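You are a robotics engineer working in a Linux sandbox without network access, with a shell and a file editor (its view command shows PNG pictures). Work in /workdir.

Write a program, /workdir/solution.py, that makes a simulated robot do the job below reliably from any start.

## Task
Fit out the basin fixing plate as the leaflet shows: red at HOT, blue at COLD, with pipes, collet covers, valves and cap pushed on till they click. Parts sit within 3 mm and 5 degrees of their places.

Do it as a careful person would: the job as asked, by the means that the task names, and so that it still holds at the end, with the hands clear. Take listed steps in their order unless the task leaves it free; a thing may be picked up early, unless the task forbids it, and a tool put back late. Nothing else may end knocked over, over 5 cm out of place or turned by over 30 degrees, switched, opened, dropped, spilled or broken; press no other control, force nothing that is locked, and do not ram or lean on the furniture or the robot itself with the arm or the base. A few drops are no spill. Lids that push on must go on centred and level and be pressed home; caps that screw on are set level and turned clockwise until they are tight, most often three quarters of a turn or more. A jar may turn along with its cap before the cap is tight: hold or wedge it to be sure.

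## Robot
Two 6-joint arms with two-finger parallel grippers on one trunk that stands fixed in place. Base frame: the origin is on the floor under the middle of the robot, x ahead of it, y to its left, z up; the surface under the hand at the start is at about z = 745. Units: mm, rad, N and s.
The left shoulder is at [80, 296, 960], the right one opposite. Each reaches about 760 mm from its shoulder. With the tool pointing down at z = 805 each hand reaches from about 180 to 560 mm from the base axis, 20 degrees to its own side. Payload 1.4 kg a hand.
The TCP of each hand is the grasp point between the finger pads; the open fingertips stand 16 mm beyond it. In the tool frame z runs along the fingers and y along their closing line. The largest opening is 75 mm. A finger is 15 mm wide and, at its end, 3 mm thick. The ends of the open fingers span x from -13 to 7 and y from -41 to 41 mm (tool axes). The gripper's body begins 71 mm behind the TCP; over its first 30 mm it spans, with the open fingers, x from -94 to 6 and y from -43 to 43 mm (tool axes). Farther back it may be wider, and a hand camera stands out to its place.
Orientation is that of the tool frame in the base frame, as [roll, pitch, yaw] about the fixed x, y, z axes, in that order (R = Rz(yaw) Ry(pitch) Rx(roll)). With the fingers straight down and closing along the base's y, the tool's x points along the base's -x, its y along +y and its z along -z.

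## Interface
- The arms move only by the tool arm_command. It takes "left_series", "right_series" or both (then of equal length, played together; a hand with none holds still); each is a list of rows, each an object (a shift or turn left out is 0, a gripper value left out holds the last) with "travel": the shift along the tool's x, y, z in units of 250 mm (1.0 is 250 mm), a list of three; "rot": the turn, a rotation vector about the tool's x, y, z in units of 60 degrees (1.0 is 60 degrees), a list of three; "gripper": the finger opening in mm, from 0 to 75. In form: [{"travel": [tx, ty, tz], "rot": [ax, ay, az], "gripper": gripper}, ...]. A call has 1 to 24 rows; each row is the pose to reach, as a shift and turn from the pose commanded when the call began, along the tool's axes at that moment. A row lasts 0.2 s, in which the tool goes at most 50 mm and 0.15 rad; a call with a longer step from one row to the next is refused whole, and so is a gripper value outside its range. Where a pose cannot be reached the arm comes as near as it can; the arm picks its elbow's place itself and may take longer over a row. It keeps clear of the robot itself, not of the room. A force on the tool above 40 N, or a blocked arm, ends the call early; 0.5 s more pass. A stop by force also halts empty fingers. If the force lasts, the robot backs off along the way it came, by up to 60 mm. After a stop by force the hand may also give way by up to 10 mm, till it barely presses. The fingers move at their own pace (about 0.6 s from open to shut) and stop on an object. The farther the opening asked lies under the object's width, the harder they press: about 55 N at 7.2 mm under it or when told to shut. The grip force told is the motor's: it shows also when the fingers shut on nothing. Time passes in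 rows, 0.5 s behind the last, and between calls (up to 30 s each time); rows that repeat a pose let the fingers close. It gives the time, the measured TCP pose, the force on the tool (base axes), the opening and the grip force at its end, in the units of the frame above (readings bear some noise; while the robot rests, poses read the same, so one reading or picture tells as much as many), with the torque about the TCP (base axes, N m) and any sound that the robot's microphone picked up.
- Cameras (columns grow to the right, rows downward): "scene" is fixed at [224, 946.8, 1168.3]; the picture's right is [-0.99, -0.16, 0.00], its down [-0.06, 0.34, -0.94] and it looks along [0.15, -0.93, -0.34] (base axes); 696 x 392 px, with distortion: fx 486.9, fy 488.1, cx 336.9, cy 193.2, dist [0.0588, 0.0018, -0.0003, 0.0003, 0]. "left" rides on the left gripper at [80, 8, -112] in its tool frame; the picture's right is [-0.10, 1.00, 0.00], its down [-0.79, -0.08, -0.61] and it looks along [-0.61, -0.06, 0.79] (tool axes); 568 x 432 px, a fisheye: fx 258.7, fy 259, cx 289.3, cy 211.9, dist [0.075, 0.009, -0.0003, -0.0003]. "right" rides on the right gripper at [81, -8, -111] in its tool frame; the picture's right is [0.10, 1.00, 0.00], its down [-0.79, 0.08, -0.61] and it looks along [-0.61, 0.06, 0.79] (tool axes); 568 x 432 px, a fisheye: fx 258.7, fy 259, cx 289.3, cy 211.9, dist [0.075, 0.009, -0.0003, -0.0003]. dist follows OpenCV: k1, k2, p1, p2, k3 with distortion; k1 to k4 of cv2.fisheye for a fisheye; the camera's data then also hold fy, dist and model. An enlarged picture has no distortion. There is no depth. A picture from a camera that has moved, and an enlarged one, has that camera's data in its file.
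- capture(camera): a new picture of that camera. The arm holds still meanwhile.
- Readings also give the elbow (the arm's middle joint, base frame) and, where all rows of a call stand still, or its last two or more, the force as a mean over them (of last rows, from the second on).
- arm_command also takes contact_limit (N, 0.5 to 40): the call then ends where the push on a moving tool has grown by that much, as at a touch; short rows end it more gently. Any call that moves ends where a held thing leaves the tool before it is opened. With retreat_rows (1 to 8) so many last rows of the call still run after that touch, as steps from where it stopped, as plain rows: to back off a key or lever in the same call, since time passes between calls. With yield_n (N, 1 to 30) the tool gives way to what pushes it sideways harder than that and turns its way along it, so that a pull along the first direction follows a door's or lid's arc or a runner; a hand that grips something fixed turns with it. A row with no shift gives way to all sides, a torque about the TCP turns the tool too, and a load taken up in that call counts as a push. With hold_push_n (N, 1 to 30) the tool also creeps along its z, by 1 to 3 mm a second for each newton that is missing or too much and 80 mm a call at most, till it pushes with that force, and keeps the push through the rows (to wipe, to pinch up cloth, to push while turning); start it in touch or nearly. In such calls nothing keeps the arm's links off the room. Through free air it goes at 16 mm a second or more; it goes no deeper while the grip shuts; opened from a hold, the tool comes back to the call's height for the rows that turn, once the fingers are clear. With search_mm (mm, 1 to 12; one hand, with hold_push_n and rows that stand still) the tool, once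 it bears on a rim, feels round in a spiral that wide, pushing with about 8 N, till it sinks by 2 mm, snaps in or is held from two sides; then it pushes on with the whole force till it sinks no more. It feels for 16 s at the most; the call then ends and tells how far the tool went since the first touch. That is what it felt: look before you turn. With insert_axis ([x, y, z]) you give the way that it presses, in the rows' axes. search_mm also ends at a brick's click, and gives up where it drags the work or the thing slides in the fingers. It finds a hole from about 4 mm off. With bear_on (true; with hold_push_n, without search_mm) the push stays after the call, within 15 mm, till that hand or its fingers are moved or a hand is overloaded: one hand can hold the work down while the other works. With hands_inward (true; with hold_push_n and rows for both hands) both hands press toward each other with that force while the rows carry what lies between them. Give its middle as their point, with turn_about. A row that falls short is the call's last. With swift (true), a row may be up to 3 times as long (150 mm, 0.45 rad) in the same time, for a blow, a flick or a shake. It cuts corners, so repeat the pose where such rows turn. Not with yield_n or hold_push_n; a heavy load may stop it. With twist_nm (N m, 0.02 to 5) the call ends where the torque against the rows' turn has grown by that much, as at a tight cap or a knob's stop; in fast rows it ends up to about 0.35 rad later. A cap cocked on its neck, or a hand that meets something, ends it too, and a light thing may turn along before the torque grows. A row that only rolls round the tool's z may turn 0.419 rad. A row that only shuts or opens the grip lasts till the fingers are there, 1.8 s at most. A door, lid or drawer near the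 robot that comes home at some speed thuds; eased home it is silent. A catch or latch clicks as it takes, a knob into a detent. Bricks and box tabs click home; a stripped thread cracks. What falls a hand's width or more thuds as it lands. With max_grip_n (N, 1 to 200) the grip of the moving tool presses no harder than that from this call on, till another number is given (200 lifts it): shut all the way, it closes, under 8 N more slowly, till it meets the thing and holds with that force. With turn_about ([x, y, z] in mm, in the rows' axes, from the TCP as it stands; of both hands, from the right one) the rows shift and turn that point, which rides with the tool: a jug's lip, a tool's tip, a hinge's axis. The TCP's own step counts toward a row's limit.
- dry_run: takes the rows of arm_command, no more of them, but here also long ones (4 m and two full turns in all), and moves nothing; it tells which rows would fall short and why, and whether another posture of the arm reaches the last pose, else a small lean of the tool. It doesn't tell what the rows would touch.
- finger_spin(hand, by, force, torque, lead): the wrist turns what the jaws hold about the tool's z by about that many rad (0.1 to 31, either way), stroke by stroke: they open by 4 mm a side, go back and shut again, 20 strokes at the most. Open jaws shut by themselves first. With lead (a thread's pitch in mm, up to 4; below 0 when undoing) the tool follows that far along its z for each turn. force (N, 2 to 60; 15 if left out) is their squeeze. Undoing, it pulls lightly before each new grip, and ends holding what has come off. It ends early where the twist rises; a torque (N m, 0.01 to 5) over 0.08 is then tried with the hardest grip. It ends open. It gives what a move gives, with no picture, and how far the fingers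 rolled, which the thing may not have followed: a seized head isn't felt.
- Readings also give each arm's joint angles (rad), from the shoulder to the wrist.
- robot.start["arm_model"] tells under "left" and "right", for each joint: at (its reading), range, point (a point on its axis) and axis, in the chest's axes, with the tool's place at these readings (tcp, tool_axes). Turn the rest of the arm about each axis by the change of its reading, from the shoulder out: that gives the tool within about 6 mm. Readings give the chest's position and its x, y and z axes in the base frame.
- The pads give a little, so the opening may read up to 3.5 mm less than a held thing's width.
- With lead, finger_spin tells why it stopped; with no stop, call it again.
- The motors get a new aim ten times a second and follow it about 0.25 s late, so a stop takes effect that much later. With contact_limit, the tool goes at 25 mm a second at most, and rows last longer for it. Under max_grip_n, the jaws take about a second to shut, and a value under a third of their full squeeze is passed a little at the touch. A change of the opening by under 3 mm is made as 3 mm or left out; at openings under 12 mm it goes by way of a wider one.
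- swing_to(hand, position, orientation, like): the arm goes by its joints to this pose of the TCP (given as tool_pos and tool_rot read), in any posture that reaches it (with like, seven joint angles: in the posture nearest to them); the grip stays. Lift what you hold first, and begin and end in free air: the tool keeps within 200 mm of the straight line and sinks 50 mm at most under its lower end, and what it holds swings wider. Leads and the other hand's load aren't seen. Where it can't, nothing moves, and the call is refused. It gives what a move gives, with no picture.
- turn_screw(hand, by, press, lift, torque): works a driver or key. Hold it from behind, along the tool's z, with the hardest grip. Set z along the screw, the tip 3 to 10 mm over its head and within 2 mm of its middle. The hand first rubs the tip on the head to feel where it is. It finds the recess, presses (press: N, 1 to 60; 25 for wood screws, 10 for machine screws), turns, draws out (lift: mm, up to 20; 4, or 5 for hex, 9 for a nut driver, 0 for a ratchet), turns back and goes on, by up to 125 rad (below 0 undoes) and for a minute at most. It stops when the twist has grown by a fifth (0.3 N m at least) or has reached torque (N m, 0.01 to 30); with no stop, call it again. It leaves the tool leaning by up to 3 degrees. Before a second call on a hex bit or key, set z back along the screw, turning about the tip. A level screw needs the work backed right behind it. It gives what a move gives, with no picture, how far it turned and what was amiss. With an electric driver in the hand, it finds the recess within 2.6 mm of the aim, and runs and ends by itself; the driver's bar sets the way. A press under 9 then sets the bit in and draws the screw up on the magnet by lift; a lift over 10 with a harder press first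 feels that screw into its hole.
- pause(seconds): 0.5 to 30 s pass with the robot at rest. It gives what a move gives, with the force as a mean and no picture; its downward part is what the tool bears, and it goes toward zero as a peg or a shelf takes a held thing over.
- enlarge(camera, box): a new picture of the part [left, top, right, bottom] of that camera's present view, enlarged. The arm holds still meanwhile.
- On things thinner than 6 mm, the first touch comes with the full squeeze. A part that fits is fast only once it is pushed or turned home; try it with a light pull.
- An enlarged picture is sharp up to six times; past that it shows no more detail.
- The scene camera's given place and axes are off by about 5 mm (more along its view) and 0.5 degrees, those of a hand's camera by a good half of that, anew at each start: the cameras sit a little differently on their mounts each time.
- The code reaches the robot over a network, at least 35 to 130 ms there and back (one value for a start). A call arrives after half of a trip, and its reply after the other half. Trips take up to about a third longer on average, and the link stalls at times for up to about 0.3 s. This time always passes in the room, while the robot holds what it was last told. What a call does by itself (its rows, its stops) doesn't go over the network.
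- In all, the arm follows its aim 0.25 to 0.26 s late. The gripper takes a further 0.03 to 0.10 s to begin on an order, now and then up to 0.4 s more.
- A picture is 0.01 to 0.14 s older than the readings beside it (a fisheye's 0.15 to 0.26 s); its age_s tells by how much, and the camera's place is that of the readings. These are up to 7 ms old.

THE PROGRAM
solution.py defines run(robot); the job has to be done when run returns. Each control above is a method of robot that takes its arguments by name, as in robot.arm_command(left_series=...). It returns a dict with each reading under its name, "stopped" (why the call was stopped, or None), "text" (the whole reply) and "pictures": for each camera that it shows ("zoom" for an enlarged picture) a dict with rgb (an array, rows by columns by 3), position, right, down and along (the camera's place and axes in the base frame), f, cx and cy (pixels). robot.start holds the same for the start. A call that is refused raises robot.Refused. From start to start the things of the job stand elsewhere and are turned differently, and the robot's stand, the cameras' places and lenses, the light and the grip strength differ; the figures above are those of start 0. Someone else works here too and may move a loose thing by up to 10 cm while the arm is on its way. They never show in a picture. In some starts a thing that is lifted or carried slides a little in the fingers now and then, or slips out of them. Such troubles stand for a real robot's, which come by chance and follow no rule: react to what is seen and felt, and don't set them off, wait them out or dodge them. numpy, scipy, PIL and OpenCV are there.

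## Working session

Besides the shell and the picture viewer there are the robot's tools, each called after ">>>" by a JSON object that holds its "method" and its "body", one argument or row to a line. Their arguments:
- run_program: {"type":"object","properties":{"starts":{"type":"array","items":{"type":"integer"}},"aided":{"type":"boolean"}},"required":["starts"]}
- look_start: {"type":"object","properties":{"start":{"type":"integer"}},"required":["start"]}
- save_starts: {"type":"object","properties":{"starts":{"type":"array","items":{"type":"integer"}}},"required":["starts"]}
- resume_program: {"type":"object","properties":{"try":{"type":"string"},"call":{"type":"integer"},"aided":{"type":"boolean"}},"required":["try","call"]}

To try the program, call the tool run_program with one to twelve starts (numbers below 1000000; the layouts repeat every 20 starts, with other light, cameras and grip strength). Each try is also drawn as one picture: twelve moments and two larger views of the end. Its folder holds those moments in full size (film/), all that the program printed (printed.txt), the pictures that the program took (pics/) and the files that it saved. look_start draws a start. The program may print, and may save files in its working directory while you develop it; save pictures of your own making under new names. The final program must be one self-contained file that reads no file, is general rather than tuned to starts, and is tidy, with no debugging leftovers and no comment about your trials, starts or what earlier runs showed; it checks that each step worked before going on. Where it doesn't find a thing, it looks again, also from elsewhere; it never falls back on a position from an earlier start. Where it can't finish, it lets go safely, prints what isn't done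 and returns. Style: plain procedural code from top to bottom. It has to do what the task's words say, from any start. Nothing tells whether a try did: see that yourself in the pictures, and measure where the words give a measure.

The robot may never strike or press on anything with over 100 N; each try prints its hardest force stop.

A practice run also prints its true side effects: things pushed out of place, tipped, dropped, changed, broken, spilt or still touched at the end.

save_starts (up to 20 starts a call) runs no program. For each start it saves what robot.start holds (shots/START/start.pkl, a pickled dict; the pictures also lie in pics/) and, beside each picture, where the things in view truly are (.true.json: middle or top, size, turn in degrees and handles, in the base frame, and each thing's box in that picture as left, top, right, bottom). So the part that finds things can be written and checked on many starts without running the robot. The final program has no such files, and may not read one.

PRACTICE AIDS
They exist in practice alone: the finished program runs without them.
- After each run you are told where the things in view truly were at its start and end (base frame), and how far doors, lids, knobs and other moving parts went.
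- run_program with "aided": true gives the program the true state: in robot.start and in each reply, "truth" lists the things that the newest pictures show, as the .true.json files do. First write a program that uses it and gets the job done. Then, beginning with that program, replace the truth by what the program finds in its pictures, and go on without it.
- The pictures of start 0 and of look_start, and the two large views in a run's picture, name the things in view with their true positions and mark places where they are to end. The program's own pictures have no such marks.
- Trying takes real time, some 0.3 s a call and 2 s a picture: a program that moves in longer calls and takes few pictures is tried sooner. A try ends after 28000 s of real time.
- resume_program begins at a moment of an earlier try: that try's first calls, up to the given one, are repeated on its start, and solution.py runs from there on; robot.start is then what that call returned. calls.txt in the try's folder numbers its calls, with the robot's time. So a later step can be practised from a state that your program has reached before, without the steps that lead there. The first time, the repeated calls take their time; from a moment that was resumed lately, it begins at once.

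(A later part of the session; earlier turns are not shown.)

```bash
cd /workdir && ls -la . dev dev/src runs && wc -l dev/src/*.py
```

```text
.:
total 88
drwxr-xr-x  7 agent agent  4096 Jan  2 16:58 .
drwxr-xr-x 22 root  root   4096 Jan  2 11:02 ..
drwxr-xr-x  3 agent agent  4096 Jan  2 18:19 dev
drwxr-xr-x  2 agent agent  4096 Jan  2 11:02 pics
drwxr-xr-x 11 agent agent  4096 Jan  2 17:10 runs
drwxr-xr-x 22 agent agent  4096 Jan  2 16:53 shots
-rw-r--r--  1 agent agent 30195 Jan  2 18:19 solution.py
drwxr-xr-x  3 agent agent  4096 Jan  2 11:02 start0
-rw-r--r--  1 agent agent 21575 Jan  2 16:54 truth_all.txt

dev:
total 80
drwxr-xr-x 3 agent agent 4096 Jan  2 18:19 .
drwxr-xr-x 7 agent agent 4096 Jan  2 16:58 ..
-rw-r--r-- 1 agent agent 4300 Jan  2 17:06 ba.py
-rw-r--r-- 1 agent agent 1228 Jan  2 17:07 ba2.py
-rw-r--r-- 1 agent agent 2949 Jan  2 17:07 ba3.py
-rw-r--r-- 1 agent agent 2557 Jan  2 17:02 base.py
-rw-r--r-- 1 agent agent  536 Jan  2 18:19 build.py
-rw-r--r-- 1 agent agent 3943 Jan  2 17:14 dims1.py
-rw-r--r-- 1 agent agent 1536 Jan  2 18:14 dims2.py
-rw-r--r-- 1 agent agent 3714 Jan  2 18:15 dims3.py
-rw-r--r-- 1 agent agent 1823 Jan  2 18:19 harness.py
-rw-r--r-- 1 agent agent 1934 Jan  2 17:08 kin.py
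-rw-r--r-- 1 agent agent  782 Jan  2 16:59 kin0.py
-rw-r--r-- 1 agent agent 1753 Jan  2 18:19 lib.py
-rw-r--r-- 1 agent agent  510 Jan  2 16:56 mont.py
-rw-r--r-- 1 agent agent 1499 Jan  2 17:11 ortho.py
-rw-r--r-- 1 agent agent  602 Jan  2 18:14 scenecams.pkl
drwxr-xr-x 2 agent agent 4096 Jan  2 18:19 src
-rw-r--r-- 1 agent agent 1387 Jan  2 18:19 t_cal.py

dev/src:
total 52
drwxr-xr-x 2 agent agent 4096 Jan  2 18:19 .
drwxr-xr-x 3 agent agent 4096 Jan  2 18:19 ..
-rw-r--r-- 1 agent agent  192 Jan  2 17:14 00_head.py
-rw-r--r-- 1 agent agent 1984 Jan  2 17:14 10_poses.py
-rw-r--r-- 1 agent agent 6308 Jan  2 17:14 20_mesh.py
-rw-r--r-- 1 agent agent 5267 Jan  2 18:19 30_models.py
-rw-r--r-- 1 agent agent 4588 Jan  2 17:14 40_fit.py
-rw-r--r-- 1 agent agent 8646 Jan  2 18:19 50_arm.py

runs:
total 44
drwxr-xr-x 11 agent agent 4096 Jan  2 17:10 .
drwxr-xr-x  7 agent agent 4096 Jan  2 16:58 ..
drwxr-xr-x  4 agent agent 4096 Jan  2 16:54 002_start0
drwxr-xr-x  4 agent agent 4096 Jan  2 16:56 003_start0
drwxr-xr-x  4 agent agent 4096 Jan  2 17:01 004_start0
drwxr-xr-x  4 agent agent 4096 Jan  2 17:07 005_start0
drwxr-xr-x  4 agent agent 4096 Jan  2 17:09 006_start0
drwxr-xr-x  4 agent agent 4096 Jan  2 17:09 006_start1
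drwxr-xr-x  4 agent agent 4096 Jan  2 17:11 007_start15
drwxr-xr-x  4 agent agent 4096 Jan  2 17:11 007_start4
drwxr-xr-x  4 agent agent 4096 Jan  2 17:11 007_start8
    7 dev/src/00_head.py
   75 dev/src/10_poses.py
  121 dev/src/20_mesh.py
  107 dev/src/30_models.py
   89 dev/src/40_fit.py
  191 dev/src/50_arm.py
  590 total
```

```bash
cd /workdir && cat dev/src/00_head.py dev/src/10_poses.py dev/src/20_mesh.py dev/src/30_models.py
```

```text
"""Fit out the basin fixing plate as the leaflet shows."""
import cv2
import numpy as np
from scipy.spatial import ConvexHull
from scipy.spatial.transform import Rotation

X, Y, Z = np.eye(3)


# ---------------------------------------------------------------- poses (4 x 4 matrices, mm)

def unit(v):
    return v / np.maximum(np.linalg.norm(v, axis=-1, keepdims=True), 1e-12)


def spin(vector):
    """Rotation matrix of a rotation vector."""
    return cv2.Rodrigues(np.asarray(vector, float))[0]


def spin_of(matrix):
    return Rotation.from_matrix(matrix).as_rotvec()


def pose(at=(0, 0, 0), axes=np.eye(3)):
    T = np.eye(4)
    T[:3, :3], T[:3, 3] = axes, at
    return T


def turn(axis, degrees):
    return pose(axes=spin(np.radians(degrees) * np.asarray(axis, float)))


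def inverse(T):
    return pose(-T[:3, :3].T @ T[:3, 3], T[:3, :3].T)


def apply(T, points):
    return np.asarray(points, float) @ T[:3, :3].T + T[:3, 3]


def shifted(T, shift):
    return pose(shift) @ T


def nudged(T, step, about):
    """T turned by step[:3] about a point and shifted by step[3:], in the base frame."""
    return pose(about + step[3:], spin(step[:3])) @ pose(-about) @ T


def between(A, B, share):
    return pose(A[:3, 3] + share * (B[:3, 3] - A[:3, 3]),
                A[:3, :3] @ spin(share * spin_of(A[:3, :3].T @ B[:3, :3])))


def angle(a, b):
    """Angle between two directions, in degrees."""
    return np.degrees(np.arccos(np.clip(unit(a) @ unit(b), -1, 1)))


def apart(A, B):
    """Distance (mm) and turn (degrees) between two poses."""
    return (np.linalg.norm(A[:3, 3] - B[:3, 3]),
            np.degrees(np.linalg.norm(spin_of(A[:3, :3].T @ B[:3, :3]))))


def heading(v):
    return np.degrees(np.arctan2(v[1], v[0]))


def aligned(a, b):
    """The least rotation that takes direction a to direction b."""
    axis = np.cross(a, b)
    if np.linalg.norm(axis) < 1e-9:
        axis = np.cross(a, X if abs(unit(a)[0]) < 0.9 else Y)
    return spin(unit(axis) * np.radians(angle(a, b)))


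def cross_matrix(v):
    o = np.zeros(len(v))
    return np.stack([o, -v[:, 2], v[:, 1], v[:, 2], o, -v[:, 0], -v[:, 1], v[:, 0], o], 1).reshape(-1, 3, 3)


# ---------------------------------------------------------------- shapes made of convex pieces

def mesh(grid, colour, solid=True, lines=False):
    """A piece from rings of corners (ring, side, xyz), listed from the bottom up and anticlockwise.

    It keeps its edges, each with the normals of its two faces, and its convex hull.
    The first and the last ring only close the outline. With lines, every ring is a drawn line.
    """
    after = np.roll(grid, -1, 1)
    normal = unit(np.cross(after[1:] - grid[:-1], grid[1:] - after[:-1]))
    rings = [grid[1:-1], after[1:-1], normal[:-1], normal[1:]]
    ribs = [grid[:-1], grid[1:], np.roll(normal, 1, 1), normal]
    start, end, left, right = (np.concatenate([a.reshape(-1, 3), b.reshape(-1, 3)]) for a, b in zip(rings, ribs))
    sharp = (left * right).sum(1) < 0.92
    sharp[:rings[0].size // 3] |= lines
    keep = sharp | ((left * right).sum(1) < 0.99999) & (not lines)
    piece = dict(start=start[keep], end=end[keep], left=left[keep], right=right[keep], sharp=sharp[keep],
                 colour=colour, hull=None)
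    if solid:
        stride = 3 if grid.shape[1] == 48 else 1
        corners = grid[:, ::stride].reshape(-1, 3)
        hull = ConvexHull(corners)
        planes = hull.equations[np.unique(hull.equations.round(3) + 0.0, axis=0, return_index=True)[1]]
        corners = corners[hull.vertices]
        middle = (corners.min(0) + corners.max(0)) / 2
        piece["hull"] = dict(planes=planes, corners=corners, middle=middle, colour=colour,
                             radius=np.linalg.norm(corners - middle, axis=1).max())
    return piece


def lathe(profile, colour, place=np.eye(4), sides=48, **kind):
    """A turned piece; the profile lists (radius, height) from the bottom's inside round to the top's."""
    r, z = np.array(profile, float).T[:, :, None]
    a = np.arange(sides) * 2 * np.pi / sides
    return mesh(apply(place, np.stack([r * np.cos(a), r * np.sin(a), z + 0 * a], 2)), colour, **kind)


def rod(radius, low, high, colour, place=np.eye(4), sides=48):
    return lathe([(0, low), (radius, low), (radius, high), (0, high)], colour, place, sides)


def tube(bore, radius, low, high, colour, place=np.eye(4), foot=0.0, shoulder=0.0):
    """A tube with a chamfer of the given size at its foot and at its shoulder."""
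    lower = [(radius - foot, low), (radius, low + foot)] if foot else [(radius, low)]
    upper = [(radius, high - shoulder), (radius - shoulder, high)] if shoulder else [(radius, high)]
    return lathe([(bore, low + 1), (bore, low)] + lower + upper + [(bore, high), (bore, high - 1)], colour, place)


def band(radius, heights, place=np.eye(4)):
    """Lines drawn round a cylinder."""
    return lathe([(radius, z) for z in [heights[0] - 1, *heights, heights[-1] + 1]], None, place, solid=False, lines=True)


def hole(radius, low, high, place):
    return lathe([(radius + 1, high), (radius, high), (radius, low), (radius + 1, low)], None, place, solid=False)


def slabs(levels, colour):
    """A piece with rectangular sections (z, x from, x to, y from, y to), listed from the bottom up."""
    rings = np.array([[(x0, y0, z), (x1, y0, z), (x1, y1, z), (x0, y1, z)] for z, x0, x1, y0, y1 in levels], float)
    ends = rings[[0, -1]].mean(1, keepdims=True).repeat(4, 1)
    return mesh(np.concatenate([ends[:1], rings, ends[1:]]), colour)


def box(xs, ys, zs, colour):
    return slabs([(z, *sorted(xs), *sorted(ys)) for z in zs], colour)


def shape(pieces, spacing=1.5):
    """Joins pieces and spreads sample points along their edges."""
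    start, end, left, right, sharp = (np.concatenate([p[key] for p in pieces])
                                      for key in ("start", "end", "left", "right", "sharp"))
    colour = np.concatenate([[p["colour"] or ""] * len(p["sharp"]) for p in pieces])
    length = np.linalg.norm(end - start, axis=1)
    count = np.ceil(length / np.maximum(spacing, length / 60) - 1e-6).astype(int)
    edge = np.repeat(np.arange(len(count)), count)
    share = (np.arange(len(edge)) - (np.cumsum(count) - count)[edge] + 0.5) / count[edge]
    hulls = [p["hull"] for p in pieces if p["hull"]]
    corners = np.concatenate([h["corners"] for h in hulls])
    middle = (corners.min(0) + corners.max(0)) / 2
    return dict(points=start[edge] + share[:, None] * (end - start)[edge], along=unit(end - start)[edge],
                left=left[edge], right=right[edge], sharp=sharp[edge], colour=colour[edge], edge=edge, share=share,
                hulls=hulls, corners=corners, middle=middle, radius=np.linalg.norm(corners - middle, axis=1).max())


def hidden(points, eye, things):
    """Which points a thing (shape, pose) hides from the eye."""
    result = np.zeros(len(points), bool)
    for body, T in things:
        back = inverse(T)
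        start = apply(back, points)
        ray = apply(back, eye) - start
        for hull in body["hulls"]:
            offset = hull["middle"] - start
            share = np.clip((offset * ray).sum(1) / (ray * ray).sum(1), 0, 1)
            near = np.flatnonzero(~result & (np.linalg.norm(offset - share[:, None] * ray, axis=1) < hull["radius"]))
            if len(near):
                height = start[near] @ hull["planes"][:, :3].T + hull["planes"][:, 3] + 0.15
                rate = ray[near] @ hull["planes"][:, :3].T + 1e-9
                meet = -height / rate
                result[near] = np.where(rate < 0, meet, 0).max(1).clip(0) < np.where(rate > 0, meet, 1).min(1).clip(None, 1)
    return result


def clearance(points, things, enough=30.0):
    """For each point, about how far it is from the nearest thing (negative inside one)."""
    result = np.full(len(points), float(enough))
    middle = points.mean(0)
    spread = np.linalg.norm(points - middle, axis=1).max() + enough
    for body, T in things:
        if np.linalg.norm(apply(T, body["middle"]) - middle) > spread + body["radius"]:
            continue
        local = apply(inverse(T), points)
        for hull in body["hulls"]:
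            near = np.flatnonzero(((local - hull["middle"]) ** 2).sum(1) < (hull["radius"] + enough) ** 2)
            if len(near):
                gap = (local[near] @ hull["planes"][:, :3].T + hull["planes"][:, 3]).max(1)
                result[near] = np.minimum(result[near], gap)
    return result


# ---------------------------------------------------------------- the kit and the hand
# The work frame has its origin on the board's top under the middle of the plate,
# x away from the labels, y toward HOT and z up. A part's z is its axis, from its foot.

BENCH = -12.0
PITCH = 70.0
FLOOR = 28.0
BRASS_TOP = 50.0
WASTE_TOP = 56.0
BLOCK_TOP = 64.0
PATCH_TOP = BLOCK_TOP + 12
PIPE_TOP = FLOOR + 95
WASTE_PIPE_TOP = FLOOR + 85


def plate_shape():
    pieces = [box((-70, 70), (-130, 130), (0, 12), "wood"), box((-40, 45), (-102.5, 102.5), (12, 14), "grey"),
              tube(17.8, 21, 14, WASTE_TOP, "grey"), band(21, [27.5]),
              rod(15, 18, 70, "grey", pose((0, 0, 30)) @ turn(Y, 90))]
    for side, colour in ((1, "red"), (-1, "blue")):
        socket = pose((0, side * PITCH, 0))
        inlet = socket @ pose((0, 0, 24)) @ turn(Y, 90)
        pieces += [box((-47.8, 47.8), (side * 106.3, side * 129.7), (12, BLOCK_TOP), "wood"),
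                   tube(0.5, 3.5, BLOCK_TOP, 83, "grey", pose((0, side * 118, 0)), shoulder=2.3),
                   tube(9.4, 14, 14, BRASS_TOP, "brass", socket), band(14, [27.5], socket),
                   rod(10, 12, 36, "brass", inlet), rod(7.5, 36, 70, colour, inlet),
                   box((-65, -47), (side * 48, side * 92), (11, 12.1), colour)]
    return shape(pieces)


def board_shape():
    pieces = [box((-160, 120), (-440, 440), (BENCH, 0), "wood"), tube(16.8, 22, 0, 15.5, "wood", pose((50, -265, 0)))]
    pieces += [tube(8.5, 13.3, 0, 22, "wood", pose((x, y, 0))) for x, y in ((-50, 190), (65, -190))]
    pieces += [tube(0.5, 6.8, 0, 15.5, "wood", pose((x, y, 0)), shoulder=1.5) for x, y in ((-115, 270), (-40, -335))]
    pieces += [box((25, 95), (y - 6, y + 6), (0, 16), "wood") for y in (210, 370)]
    for sx in (1, -1):
        for sy in (1, -1):
            pieces += [box((sx * 71, sx * 79.5), (sy * 107, sy * 131), (0, 9), "wood"),
                       box((sx * 46, sx * 79.5), (sy * 131, sy * 139.5), (0, 9), "wood")]
    return shape(pieces)


def valve_shape(colour):
    outlet = pose((0, 0, 29.5)) @ turn(Y, -90)
    return shape([tube(8, 13, 0, 42, "chrome", shoulder=3), band(13, [20.3]), rod(4, 42, 47, "chrome"),
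                  lathe([(0, 47), (15.5, 47), (16.7, 48.2), (16.7, 60), (13.7, 63), (0, 63)], colour),
                  rod(6.5, 11, 29, "chrome", outlet), rod(8.5, 20, 25.3, "chrome", outlet)])


def patch_shape():
    holes = [hole(r, 0, 12, pose((0, y, 0))) for r, y in ((18.5, 0), (10, PITCH), (10, -PITCH), (4.3, 118), (4.3, -118))]
    return shape([box((-45, 45), (-130, 130), (0, 12), "green")] + holes)


def part_shape(kind, colour):
    if kind == "valve":
        return valve_shape(colour)
    if kind == "patch":
        return patch_shape()
    return shape({"pipe": [tube(5.4, 7.5, 0, 95, colour, foot=0.9, shoulder=0.9), band(7.5, [22, 24.5])],
                  "waste": [tube(13.6, 16, 0, 85, colour, foot=0.9, shoulder=0.9), band(16, [28, 30.6])],
                  "cover": [tube(8.2, 15, 0, 10, colour, shoulder=1.5)],
                  "rose": [tube(8.5, 25, 0, 12, colour, shoulder=3.5)],
                  "collar": [tube(16.8, 28, 0, 11, colour, shoulder=2.5)],
                  "cap": [lathe([(16.5, 1), (16.5, 0), (20.5, 0), (20.5, 18.2), (19, 20), (0, 20)], colour)]}[kind])


FINGER_SECTIONS = [(-71, -94, 7, 0, 22.5), (-58, -94, 7, 0, 22.5), (-50, -68, 7, 0, 22.5), (-35, -47, 7, 0, 17),
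                   (-10, -28, 7, 0, 6.8), (10, -12, 7, 0, 3.8), (16, -7, 5.5, 0, 2.8)]


def finger_shape(side):
    """A finger in the tool's axes, with its gripping face at y = 0."""
    levels = [(z, x0, x1, *sorted((side * y0, side * y1))) for z, x0, x1, y0, y1 in FINGER_SECTIONS]
    return shape([slabs(levels[a:b], "black") for a, b in ((0, 3), (2, 4), (3, 5), (4, 7))])


def palm_shape(side):
    """The gripper's body, wrist and camera in the tool's axes."""
    wrist = pose((-44, 0, 0))
    return shape([box((-84, 7), (-43, 43), (-91, -71), "black"), rod(30, -200, -91, "black", wrist, 12),
                  box((-88, -60), (-16, 16), (-115, -91), "black"), box((-125, -60), (-32, 32), (-200, -125), "black"),
                  box((-20, 75), (side * 8 - 8, side * 8 + 8), (-134, -116), "black"),
                  rod(17, -30, 2, "black", pose((80, side * 8, -112)) @ turn(Y, -37.6), 8)])


def skin(body, spacing):
    """Points spread over the faces of a shape's hulls."""
    points = []
    for hull in body["hulls"]:
        for a, b, c in hull["corners"][ConvexHull(hull["corners"]).simplices]:
            n = int(max(np.linalg.norm(b - a), np.linalg.norm(c - a), np.linalg.norm(c - b)) / spacing * 2) + 1
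            u, v = np.triu_indices(n + 1)
            points.append(a + np.outer(u / n, b - a) + np.outer(1 - v / n, c - a))
    points = np.concatenate([body["corners"]] + points)
    return points[np.unique((points / spacing).round(), axis=0, return_index=True)[1]]


PLATE = plate_shape()
BOARD = board_shape()
BENCH_TOP = shape([box((-600, 600), (-900, 900), (BENCH - 60, BENCH), "wood")])
PLINTH = shape([box((-200, 125), (-430, 430), (700, 895), "black")])
FINGERS = {side: finger_shape(side) for side in (1, -1)}
SIDE = {"left": 1, "right": -1}
PALM = {hand: palm_shape(side) for hand, side in SIDE.items()}
```

```bash
cd /workdir && cat dev/src/40_fit.py dev/src/50_arm.py dev/t_cal.py dev/harness.py dev/build.py dev/lib.py
```

```text
# ---------------------------------------------------------------- fitting shapes to pictures

def make_view(picture, T):
    """A picture with its lens and the camera's pose (columns: right, down, along)."""
    lab = cv2.cvtColor(picture["rgb"].astype(np.float32) / 255, cv2.COLOR_RGB2Lab)
    gain = 50 / max(np.median(lab[..., 0]), 20)
    return dict(T=T, rgb=picture["rgb"], lab=cv2.GaussianBlur(lab * np.float32([gain, 1.5 * gain, 1.5 * gain]), (0, 0), 0.8),
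                focal=np.array([picture["f"], picture.get("fy", picture["f"])]),
                centre=np.array([picture["cx"], picture["cy"]]),
                fisheye=np.array(picture["dist"][:4]) if picture.get("model") == "fisheye" else None)


def camera_pose(picture):
    axes = np.stack([picture["right"], picture["down"], picture["along"]], 1)
    return pose(picture["position"], Rotation.from_matrix(axes).as_matrix())


def project(view, points):
    local = apply(inverse(view["T"]), np.atleast_2d(points))
    if view["fisheye"] is None:
        return view["centre"] + view["focal"] * local[:, :2] / np.maximum(local[:, 2:], 1.0)
    theta = np.arctan2(np.linalg.norm(local[:, :2], axis=1), local[:, 2])
    bent = theta * np.polyval([*view["fisheye"][::-1], 1], theta ** 2)
    return view["centre"] + view["focal"] * unit(local[:, :2]) * bent[:, None]


def sight(view, pixels):
    """Directions of pixels in the camera's own axes."""
    flat = (np.atleast_2d(pixels) - view["centre"]) / view["focal"]
    if view["fisheye"] is None:
        return unit(np.c_[flat, np.ones(len(flat))])
    theta = bent = np.linalg.norm(flat, axis=1)
    for _ in range(10):
        theta = bent / np.polyval([*view["fisheye"][::-1], 1], theta ** 2)
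    return np.c_[unit(flat) * np.sin(theta)[:, None], np.cos(theta)]


def in_picture(view, pixels, border=3):
    height, width = view["rgb"].shape[:2]
    return (pixels > border).all(1) & (pixels < (width - 1 - border, height - 1 - border)).all(1)


def sample(image, pixels):
    flat = pixels.reshape(len(pixels), -1, 2).astype(np.float32)
    values = cv2.remap(image, flat, None, cv2.INTER_LINEAR, borderMode=cv2.BORDER_REPLICATE)
    return values.reshape(pixels.shape[:-1] + image.shape[2:])


def visible_edges(view, body, T, others=(), most=600):
    """Indices of the shape's edge samples that the view shows."""
    ray = apply(inverse(T), view["T"][:3, 3]) - body["points"]
    left, right = (body["left"] * ray).sum(1) > 0, (body["right"] * ray).sum(1) > 0
    index = np.flatnonzero((left != right) | body["sharp"] & left)
    index = index[in_picture(view, project(view, apply(T, body["points"][index])))] if len(index) else index
    index = index[::1 + len(index) // (2 * most)]
    return index[~hidden(apply(T, body["points"][index]), view["T"][:3, 3], [(body, T), *others, *view.get("hand", ())])]


def edge_lines(view, points, along):
    """Pixels of edge samples, the edges' normals there and how far (px a mm) a shift moves them across."""
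    pixels = project(view, points)
    slope = np.stack([project(view, points + 0.1 * axis) - pixels for axis in (X, Y, Z)], 2) / 0.1
    normal = unit(np.einsum("nij,nj->ni", slope, along))[:, ::-1] * (1, -1)
    return pixels, normal, np.einsum("ni,nij->nj", normal, slope)


def edge_profiles(view, pixels, normal, reach):
    """Offsets (px) across each edge, and how much like that edge the picture is there (0 to 1)."""
    offsets = np.arange(-reach - 1, reach + 2)
    line = pixels[:, None] + offsets[:, None] * normal[:, None]
    side = 1.5 * normal[:, None, ::-1] * (1, -1)
    before, middle, after = (sample(view["lab"], line + k * side) for k in (-1, 0, 1))
    mean = (before + middle + after) / 3
    across = np.linalg.norm(mean[:, 2:] - mean[:, :-2], axis=2) / 2
    lengthwise = np.linalg.norm(after - before, axis=2)[:, 1:-1] / 3
    return offsets[1:-1], np.maximum(across - 0.7 * lengthwise, 0)


def edge_offsets(view, pixels, normal, blur):
    """For each sample the offset (px) to the picture's edges within about blur px, and its weight."""
    offsets, strength = edge_profiles(view, pixels, normal, int(2.5 * blur.max()) + 2)
    before, here, after = strength[:, :-2], strength[:, 1:-1], strength[:, 2:]
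    peak = (here > before) & (here >= after)
    place = offsets[1:-1] + peak * 0.5 * (before - after) / np.minimum(before - 2 * here + after, -1e-6)
    vote = peak * here ** 2 / (here ** 2 + 4) * np.sqrt(here.clip(0, 9)) * np.exp(-0.5 * (place / blur[:, None]) ** 2)
    total = vote.sum(1) + 1e-9
    return (vote * place).sum(1) / total, total / (total + 0.5)


# ---------------------------------------------------------------- the arms

JOINT_LOW = np.array([-2.583, -1.536, 0.035, -1.536, 0.035, -2.059])
JOINT_HIGH = np.array([3.019, 2.059, 3.054, 1.536, 3.107, 2.059])
UPPER_ARM, FOREARM, WRIST = 264.0, np.array([245.0, 0, 60]), 74.0
TOOL_OFFSET = np.array([44.0, 0, 166.3])
TOOL_AXES = np.array([[0, 0, 1.0], [0, 1, 0], [-1, 0, 0]])
FRICTION = np.array([0.004, 0.018, 0.010, 0.011, 0.011, 0.012])
ERROR_SPREAD = np.r_[[0.04] * 6, [0.004] * 3, [0.002] * 6, [0.006] * 3, [4.0] * 3]

WORLD = {}
ARM = {}
PART = {}


class Trouble(Exception):
    """A step did not work out."""


def tool_axes(azimuth, tilt):
    """The tool pointing down, leaned by tilt so that it points toward the azimuth, the camera behind it."""
    return (turn(Z, azimuth) @ turn(Y, 180 - tilt))[:3, :3]


def chain(hand, q):
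    """Points of the shoulder, elbow, forearm's end and wrist, and the tool's pose, in the robot's frame."""
    side = SIDE[hand]
    R = spin(-side * q[0] * Z)
    shoulder = np.array([60, 300 * side, 960]) + 20 * R[:, 0]
    elbow = shoulder + R @ spin(q[1] * Y) @ (UPPER_ARM * Z)
    R = R @ spin((q[1] + q[2] - np.pi / 2) * Y)
    end = elbow + R @ FOREARM
    R = R @ spin(q[3] * Y)
    wrist = end + WRIST * R[:, 0]
    R = R @ spin(side * (q[4] - np.pi / 2) * Z) @ TOOL_AXES @ spin(-side * q[5] * Z)
    return np.array([shoulder, elbow, end, wrist]), pose(wrist + R @ TOOL_OFFSET, R)


def joints_for(hand, T):
    """Joint angles for a tool pose in the robot's frame; the elbow's is NaN where it is too far."""
    side = SIDE[hand]
    x, y, z = T[:3, 3] - T[:3, :3] @ TOOL_OFFSET - (60, 300 * side, 960)
    swing = np.arctan2(y, x)
    R = spin(-swing * Z) @ T[:3, :3]
    pitch, yaw = np.arctan2(-R[2, 2], R[0, 2]), np.arcsin(np.clip(R[1, 2], -1, 1))
    out, up = np.hypot(x, y) - 20 - WRIST * np.cos(pitch), z + WRIST * np.sin(pitch)
    fore = np.linalg.norm(FOREARM)
    cosine = (out ** 2 + up ** 2 - UPPER_ARM ** 2 - fore ** 2) / (2 * UPPER_ARM * fore)
    bend = np.arccos(cosine) if abs(cosine) <= 1 else np.nan
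    shoulder = np.arctan2(out, up) - np.arctan2(fore * np.sin(bend), UPPER_ARM + fore * np.cos(bend))
    elbow = bend + np.arctan2(FOREARM[2], FOREARM[0])
    rest = (spin(pitch * Y) @ spin(yaw * Z) @ TOOL_AXES).T @ R
    return np.array([-side * swing, shoulder, elbow, pitch - shoulder - elbow + np.pi / 2,
                     np.pi / 2 + side * yaw, -side * np.arctan2(rest[1, 0], rest[0, 0])])


def joint_error(hand, q, lean, error):
    """True minus read joint angles: offsets, sag under the arm's weight and play against the last move."""
    points, T = chain(hand, q)
    weights = np.vstack([(points[:-1] + points[1:]) / 2, apply(T, (-44, 0, -100))])
    outward = np.array([np.cos(q[0]), -SIDE[hand] * np.sin(q[0]), 0])
    load = [((weights[j:] - points[j]) @ outward) @ np.array([14, 10, 4.5, 10])[j:] / 1000 for j in range(3)]
    return error[:6] + np.r_[0, error[6:9] * load, 0, 0] - error[9:15] * lean


def true_tool(hand, q, lean, error):
    return WORLD["base"] @ chain(hand, q + joint_error(hand, q, lean, error))[1]


def true_mount(hand, error):
    return pose(error[18:21]) @ ARM[hand]["mount"] @ pose(axes=spin(error[15:18]))


def tool(hand):
    """Where the tool truly is, in the work frame."""
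    arm = ARM[hand]
    return true_tool(hand, arm["q"], arm["lean"], arm["error"])


def motor_angles(hand, T, lean=0.0):
    """The readings at which the tool is truly at T."""
    q = joints_for(hand, inverse(WORLD["base"]) @ T)
    return q if np.isnan(q).any() else q - joint_error(hand, q - ARM[hand]["error"][:6], lean, ARM[hand]["error"])


def ease(q):
    """How far (rad) joint angles stay from the joints' ends and from a stretched elbow."""
    return -1.0 if np.isnan(q).any() else min((q - JOINT_LOW).min(), (JOINT_HIGH - q).min(), (q[2] - 0.45) / 2)


def read_pose(reply, hand):
    return pose(reply[hand + "_tool_pos"], Rotation.from_euler("xyz", reply[hand + "_tool_rot"]).as_matrix())


def take_readings(reply):
    for hand, arm in ARM.items():
        q = joints_for(hand, read_pose(reply, hand))
        if np.isnan(q).any():
            q = np.delete(reply[hand + "_joint angles"], 2)
        step = q - arm["q"]
        arm["lean"] = np.where(abs(step) > 0.003, np.sign(step), arm["lean"])
        arm.update(q=q, opening=reply[hand + "_gripper_width"], force=np.array(reply[hand + "_contact_force"]))
    return reply


def wake(robot):
    WORLD.update(base=np.eye(4), plate=np.eye(4), leaflet=[])
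    for hand in SIDE:
        T = read_pose(robot.start, hand)
        ARM[hand] = dict(q=joints_for(hand, T), lean=np.zeros(6), aim=T, drift=np.zeros(6), slack=FRICTION.copy(),
                         error=np.zeros(len(ERROR_SPREAD)), held=None, grip=75.0,
                         mount=inverse(T) @ camera_pose(robot.start["pictures"][hand]))
    take_readings(robot.start)


def send(robot, hand, aims, grip=None, **options):
    """Plays commanded tool poses (robot's frame); returns the last reply."""
    arm = ARM[hand]
    steps = []
    for aim in aims:
        last = steps[-1] if steps else arm["aim"]
        distance, degrees = apart(last, aim)
        count = int(max(distance / 48, degrees / 8.3)) + 1
        steps += [between(last, aim, (k + 1) / count) for k in range(count)]
    for first in range(0, len(steps), 24):
        moves = [inverse(arm["aim"]) @ T for T in steps[first:first + 24]]
        rows = [{"travel": (T[:3, 3] / 250).tolist(), "rot": (spin_of(T[:3, :3]) * 3 / np.pi).tolist()} for T in moves]
        if grip is not None:
            rows[0]["gripper"] = arm["grip"] = float(grip)
        reply = take_readings(robot.arm_command(**{hand + "_series": rows}, **options))
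        arm["aim"] = steps[first:first + 24][-1]
        reply["cut short"] = bool(reply["stopped"]) or "out of reach" in reply["text"]
        if reply["cut short"] or "hold_push_n" in options:
            arm["aim"] = chain(hand, arm["q"] + arm["drift"])[1]
            break
    return reply


def follow(robot, hand, path, rest=2, grip=None, **options):
    """Takes the joints through a list of readings, aiming ahead of each joint by what its friction takes."""
    arm = ARM[hand]
    lead = np.clip((joints_for(hand, arm["aim"]) - arm["q"] - arm["drift"]) / arm["slack"], -1, 1)
    lead, last, aims = np.nan_to_num(lead), arm["q"], []
    for q in path:
        moving = abs(q - last) > 0.001
        lead, last = np.where(moving, np.sign(q - last), lead), np.where(moving, q, last)
        aims.append(chain(hand, q + arm["drift"] + lead * arm["slack"])[1])
    start = arm["q"]
    reply = send(robot, hand, aims + aims[-1:] * rest, grip, **options)
    if not reply["cut short"] and "hold_push_n" not in options:
        moved = abs(arm["q"] - start) > 0.003
        arm["drift"] = arm["drift"] + np.where(moved, path[-1] - arm["q"], 0).clip(-0.03, 0.03)
    return reply


def joint_line(start, end, step=0.09):
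    count = int(abs(end - start).max() / step) + 1
    shares = np.sin(np.linspace(0, np.pi / 2, int(count * 1.3) + 2)[1:]) ** 2
    return [start + share * (end - start) for share in shares]


def snap(robot, hand, point=None, radius=None):
    """A picture of the hand's camera; with a point, an enlarged one of the ball of that radius round it."""
    arm = ARM[hand]
    if point is None:
        picture = robot.capture(camera=hand)["pictures"][hand]
    else:
        lens = dict(arm["lens"], T=tool(hand) @ true_mount(hand, arm["error"]))
        ball = project(lens, point + radius * unit(np.array(np.meshgrid(*[(-1.0, 0, 1)] * 3)).reshape(3, -1).T))
        size = lens["rgb"].shape[1::-1]
        low, high = np.clip(ball.min(0), 0, np.subtract(size, 40)), np.clip(ball.max(0), 40, size)
        picture = robot.enlarge(camera=hand, box=[int(v) for v in (*low, *high)])["pictures"]["zoom"]
    view = make_view(picture, camera_pose(picture))
    q = joints_for(hand, view["T"] @ inverse(arm["mount"]))
    view.update(camera=hand, q=arm["q"] if np.isnan(q).any() else q, lean=arm["lean"], opening=arm["opening"])
    return placed(view)


def placed(view):
    """Sets a view's true camera pose, and the hand that shows in it, from its readings."""
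    hand = view["camera"]
    view["tool"] = true_tool(hand, view["q"], view["lean"], ARM[hand]["error"])
    view["T"] = view["tool"] @ true_mount(hand, ARM[hand]["error"])
    view["hand"] = fingers(view["tool"], view["opening"]) + [(dict(hulls=PALM[hand]["hulls"][:2]), view["tool"])]
    return view


def fingers(T, opening):
    return [(FINGERS[side], T @ pose((0, side * opening / 2, 0))) for side in (1, -1)]
LOOKS = [(380, 330, 960, 10, 0, 0), (470, 400, 910, 15, 10, -50), (500, 300, 930, 0, 15, 45), (510, 170, 920, -15, 15, 0), (520, 60, 930, -30, 35, 0),
         (450, 60, 930, -65, 25, -40), (400, 80, 920, -25, 5, 60), (330, 150, 880, -20, 10, -60), (400, 230, 930, 30, 30, 20), (300, 300, 1000, 0, 25, 0)]
def dev_run(robot):
    wake(robot); views=[]
    rng=np.random.default_rng(0)
    for hand, s in SIDE.items():
        follow(robot, hand, joint_line(ARM[hand]['q'], np.array([-0.9,-0.3,1.7,1.1,1.57,0])))
    for hand, s in SIDE.items():
        for k,(x,y,z,az,t,ro) in enumerate(LOOKS+[LOOKS[i] for i in rng.permutation(10)]):
            T = pose((x,y*s,z), tool_axes(az*s,t))@turn(Z,ro*s)
            q = motor_angles(hand,T); arm=ARM[hand]
            follow(robot, hand, joint_line(arm['q'],q), rest=3, grip=75 if k<10 else 20)
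            v=snap(robot,hand); v['lag']=joints_for(hand,arm['aim'])-arm['q']; v['read']=arm['q']; views.append(v)
            log(hand,ease(q),'err',(arm['q']-q)*1000,'lag',v['lag']*1000,arm['lean'],tool(hand)[:3,3]-T[:3,3])
        arm['lens']=v
        for g in (75,40,12):
            send(robot,hand,[arm['aim']]*3,grip=g); views.append(snap(robot,hand,apply(tool(hand),(0,0,-5)),50))
        follow(robot, hand, joint_line(ARM[hand]['q'], np.array([-0.9,-0.3,1.7,1.1,1.57,0])),grip=75)
    dump('cal',dict(views=views,ARM=ARM,WORLD=WORLD))


# ================= DEV HARNESS (not in the final program) =================
import pickle as _pk, time as _tm, builtins as _bi, traceback as _tb
np.set_printoptions(precision=1, suppress=True, linewidth=220)
_LOG = open('log.txt', 'w')
_ST = dict(n=0, t=0.0, t0=_tm.time(), wait=0.0, robot=None)
def log(*a):
    _bi.print('[%d %.0fs]' % (_ST['n'], _ST['t']), *[round(float(x), 2) if isinstance(x, (float, np.floating)) else x for x in a], file=_LOG); _LOG.flush()
def print(*a):
    log(*a); _bi.print(*a)
def _slim(o):
    if isinstance(o, dict):
        if 'lab' in o: return {k: (v if k != 'rgb' else cv2.imencode('.jpg', v, [1, 97])[1]) for k, v in o.items() if k not in ('lab', 'hand', 'tints')}
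        return {k: _slim(v) for k, v in o.items()}
    if isinstance(o, (list, tuple)): return type(o)(_slim(v) for v in o)
    return o
def dump(name, o):
    _pk.dump(_slim(o), open(name + '.pkl', 'wb'))
class _Robot:
    def __init__(s, r): s._r = r; s.start = r.start; s.Refused = r.Refused
    def __getattr__(s, n):
        f = getattr(s._r, n)
        def g(**kw):
            t = _tm.time(); r = f(**kw); _ST['wait'] += _tm.time() - t; _ST['n'] += 1; _ST['t'] = r.get('time_s', _ST['t'])
            if 'truth' in r: _ST['truth'] = r['truth']
            ex = [l for l in r['text'].split('\n') if not l.startswith(('left_', 'right_', 'chest', 'time_s', 'left joints allow', 'right joints allow', 'taken')) and 'an f, cx' not in l]
            if ex or r.get('stopped'): log('   >>', n, {k: v for k, v in kw.items() if 'series' not in k}, r.get('stopped'), ex)
            return r
        return g
def run(robot):
    _ST['robot'] = _Robot(robot)
    try: dev_run(_ST['robot'])
    except Exception: print(_tb.format_exc()[-700:])
    log('real %.0f s, waiting %.0f s' % (_tm.time() - _ST['t0'], _ST['wait']))
import sys,glob,re
src=''.join(open(f).read() for f in sorted(glob.glob('/workdir/dev/src/*.py')))
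if len(sys.argv)>1 and sys.argv[1]!='final':
    src=src.replace('def run(robot)','def main_run(robot)').replace('#D ','')+open('/workdir/dev/harness.py').read()+open(sys.argv[1]).read()
    for a in sys.argv[2:]: src+='\n'+a+'\n'
else:
    src=''.join(l for l in src.splitlines(True) if not l.lstrip().startswith('#D '))
compile(src,'solution.py','exec');open('/workdir/solution.py','w').write(src);print(len(src.splitlines()),'lines')
import glob,json,pickle,sys,os
import numpy as np, cv2
np.set_printoptions(precision=2,suppress=True,linewidth=200)
for _f in sorted(glob.glob('/workdir/dev/src/*.py')): exec(compile(open(_f).read(),_f,'exec'))
def loadpic(f):
    c=json.load(open(f[:-4]+'.json'));c={k:(np.array(v) if isinstance(v,list) else v) for k,v in c.items()};c['rgb']=cv2.imread(f)[...,::-1].copy();return c
def overlay(view,things,scale=1,others=(),col=(0,255,0),im=None):
    if im is None:
        im=cv2.resize(view['rgb'][...,::-1],None,fx=scale,fy=scale,interpolation=cv2.INTER_CUBIC)
        im=(255*(im/255.)**0.8).astype(np.uint8)
    for k,(b,T) in enumerate(things):
        i=visible_edges(view,b,T,[t for j,t in enumerate(things) if j!=k]+list(others),most=3000)
        if len(i):
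            for u,v in (project(view,apply(T,b['points'][i]))+.5)*scale-.5:
                im[int(round(v)),int(round(u))]=col
    return im
def montage(ims,cols,out='/tmp/m.png',size=None):
    if size: ims=[cv2.resize(i,(size,int(size*i.shape[0]/i.shape[1])),interpolation=cv2.INTER_AREA) for i in ims]
    h=max(i.shape[0] for i in ims);w=max(i.shape[1] for i in ims);M=np.zeros(((len(ims)+cols-1)//cols*h,cols*w,3),np.uint8)
    for k,i in enumerate(ims): M[k//cols*h:k//cols*h+i.shape[0],k%cols*w:k%cols*w+i.shape[1]]=i
    cv2.imwrite(out,M)
def fat(o):
    if isinstance(o,dict):
        if 'fisheye' in o and 'rgb' in o:
            rgb=cv2.imdecode(o['rgb'],1);v=make_view(dict(rgb=rgb,f=1,cx=0,cy=0),None);return {**v,**{k:x for k,x in o.items() if k!='rgb'}}
        return {k:fat(v) for k,v in o.items()}
    if isinstance(o,(list,tuple)): return type(o)(fat(v) for v in o)
    return o
def undump(f): return fat(pickle.load(open(f,'rb')))
log=print
def dump(*a): pass
```

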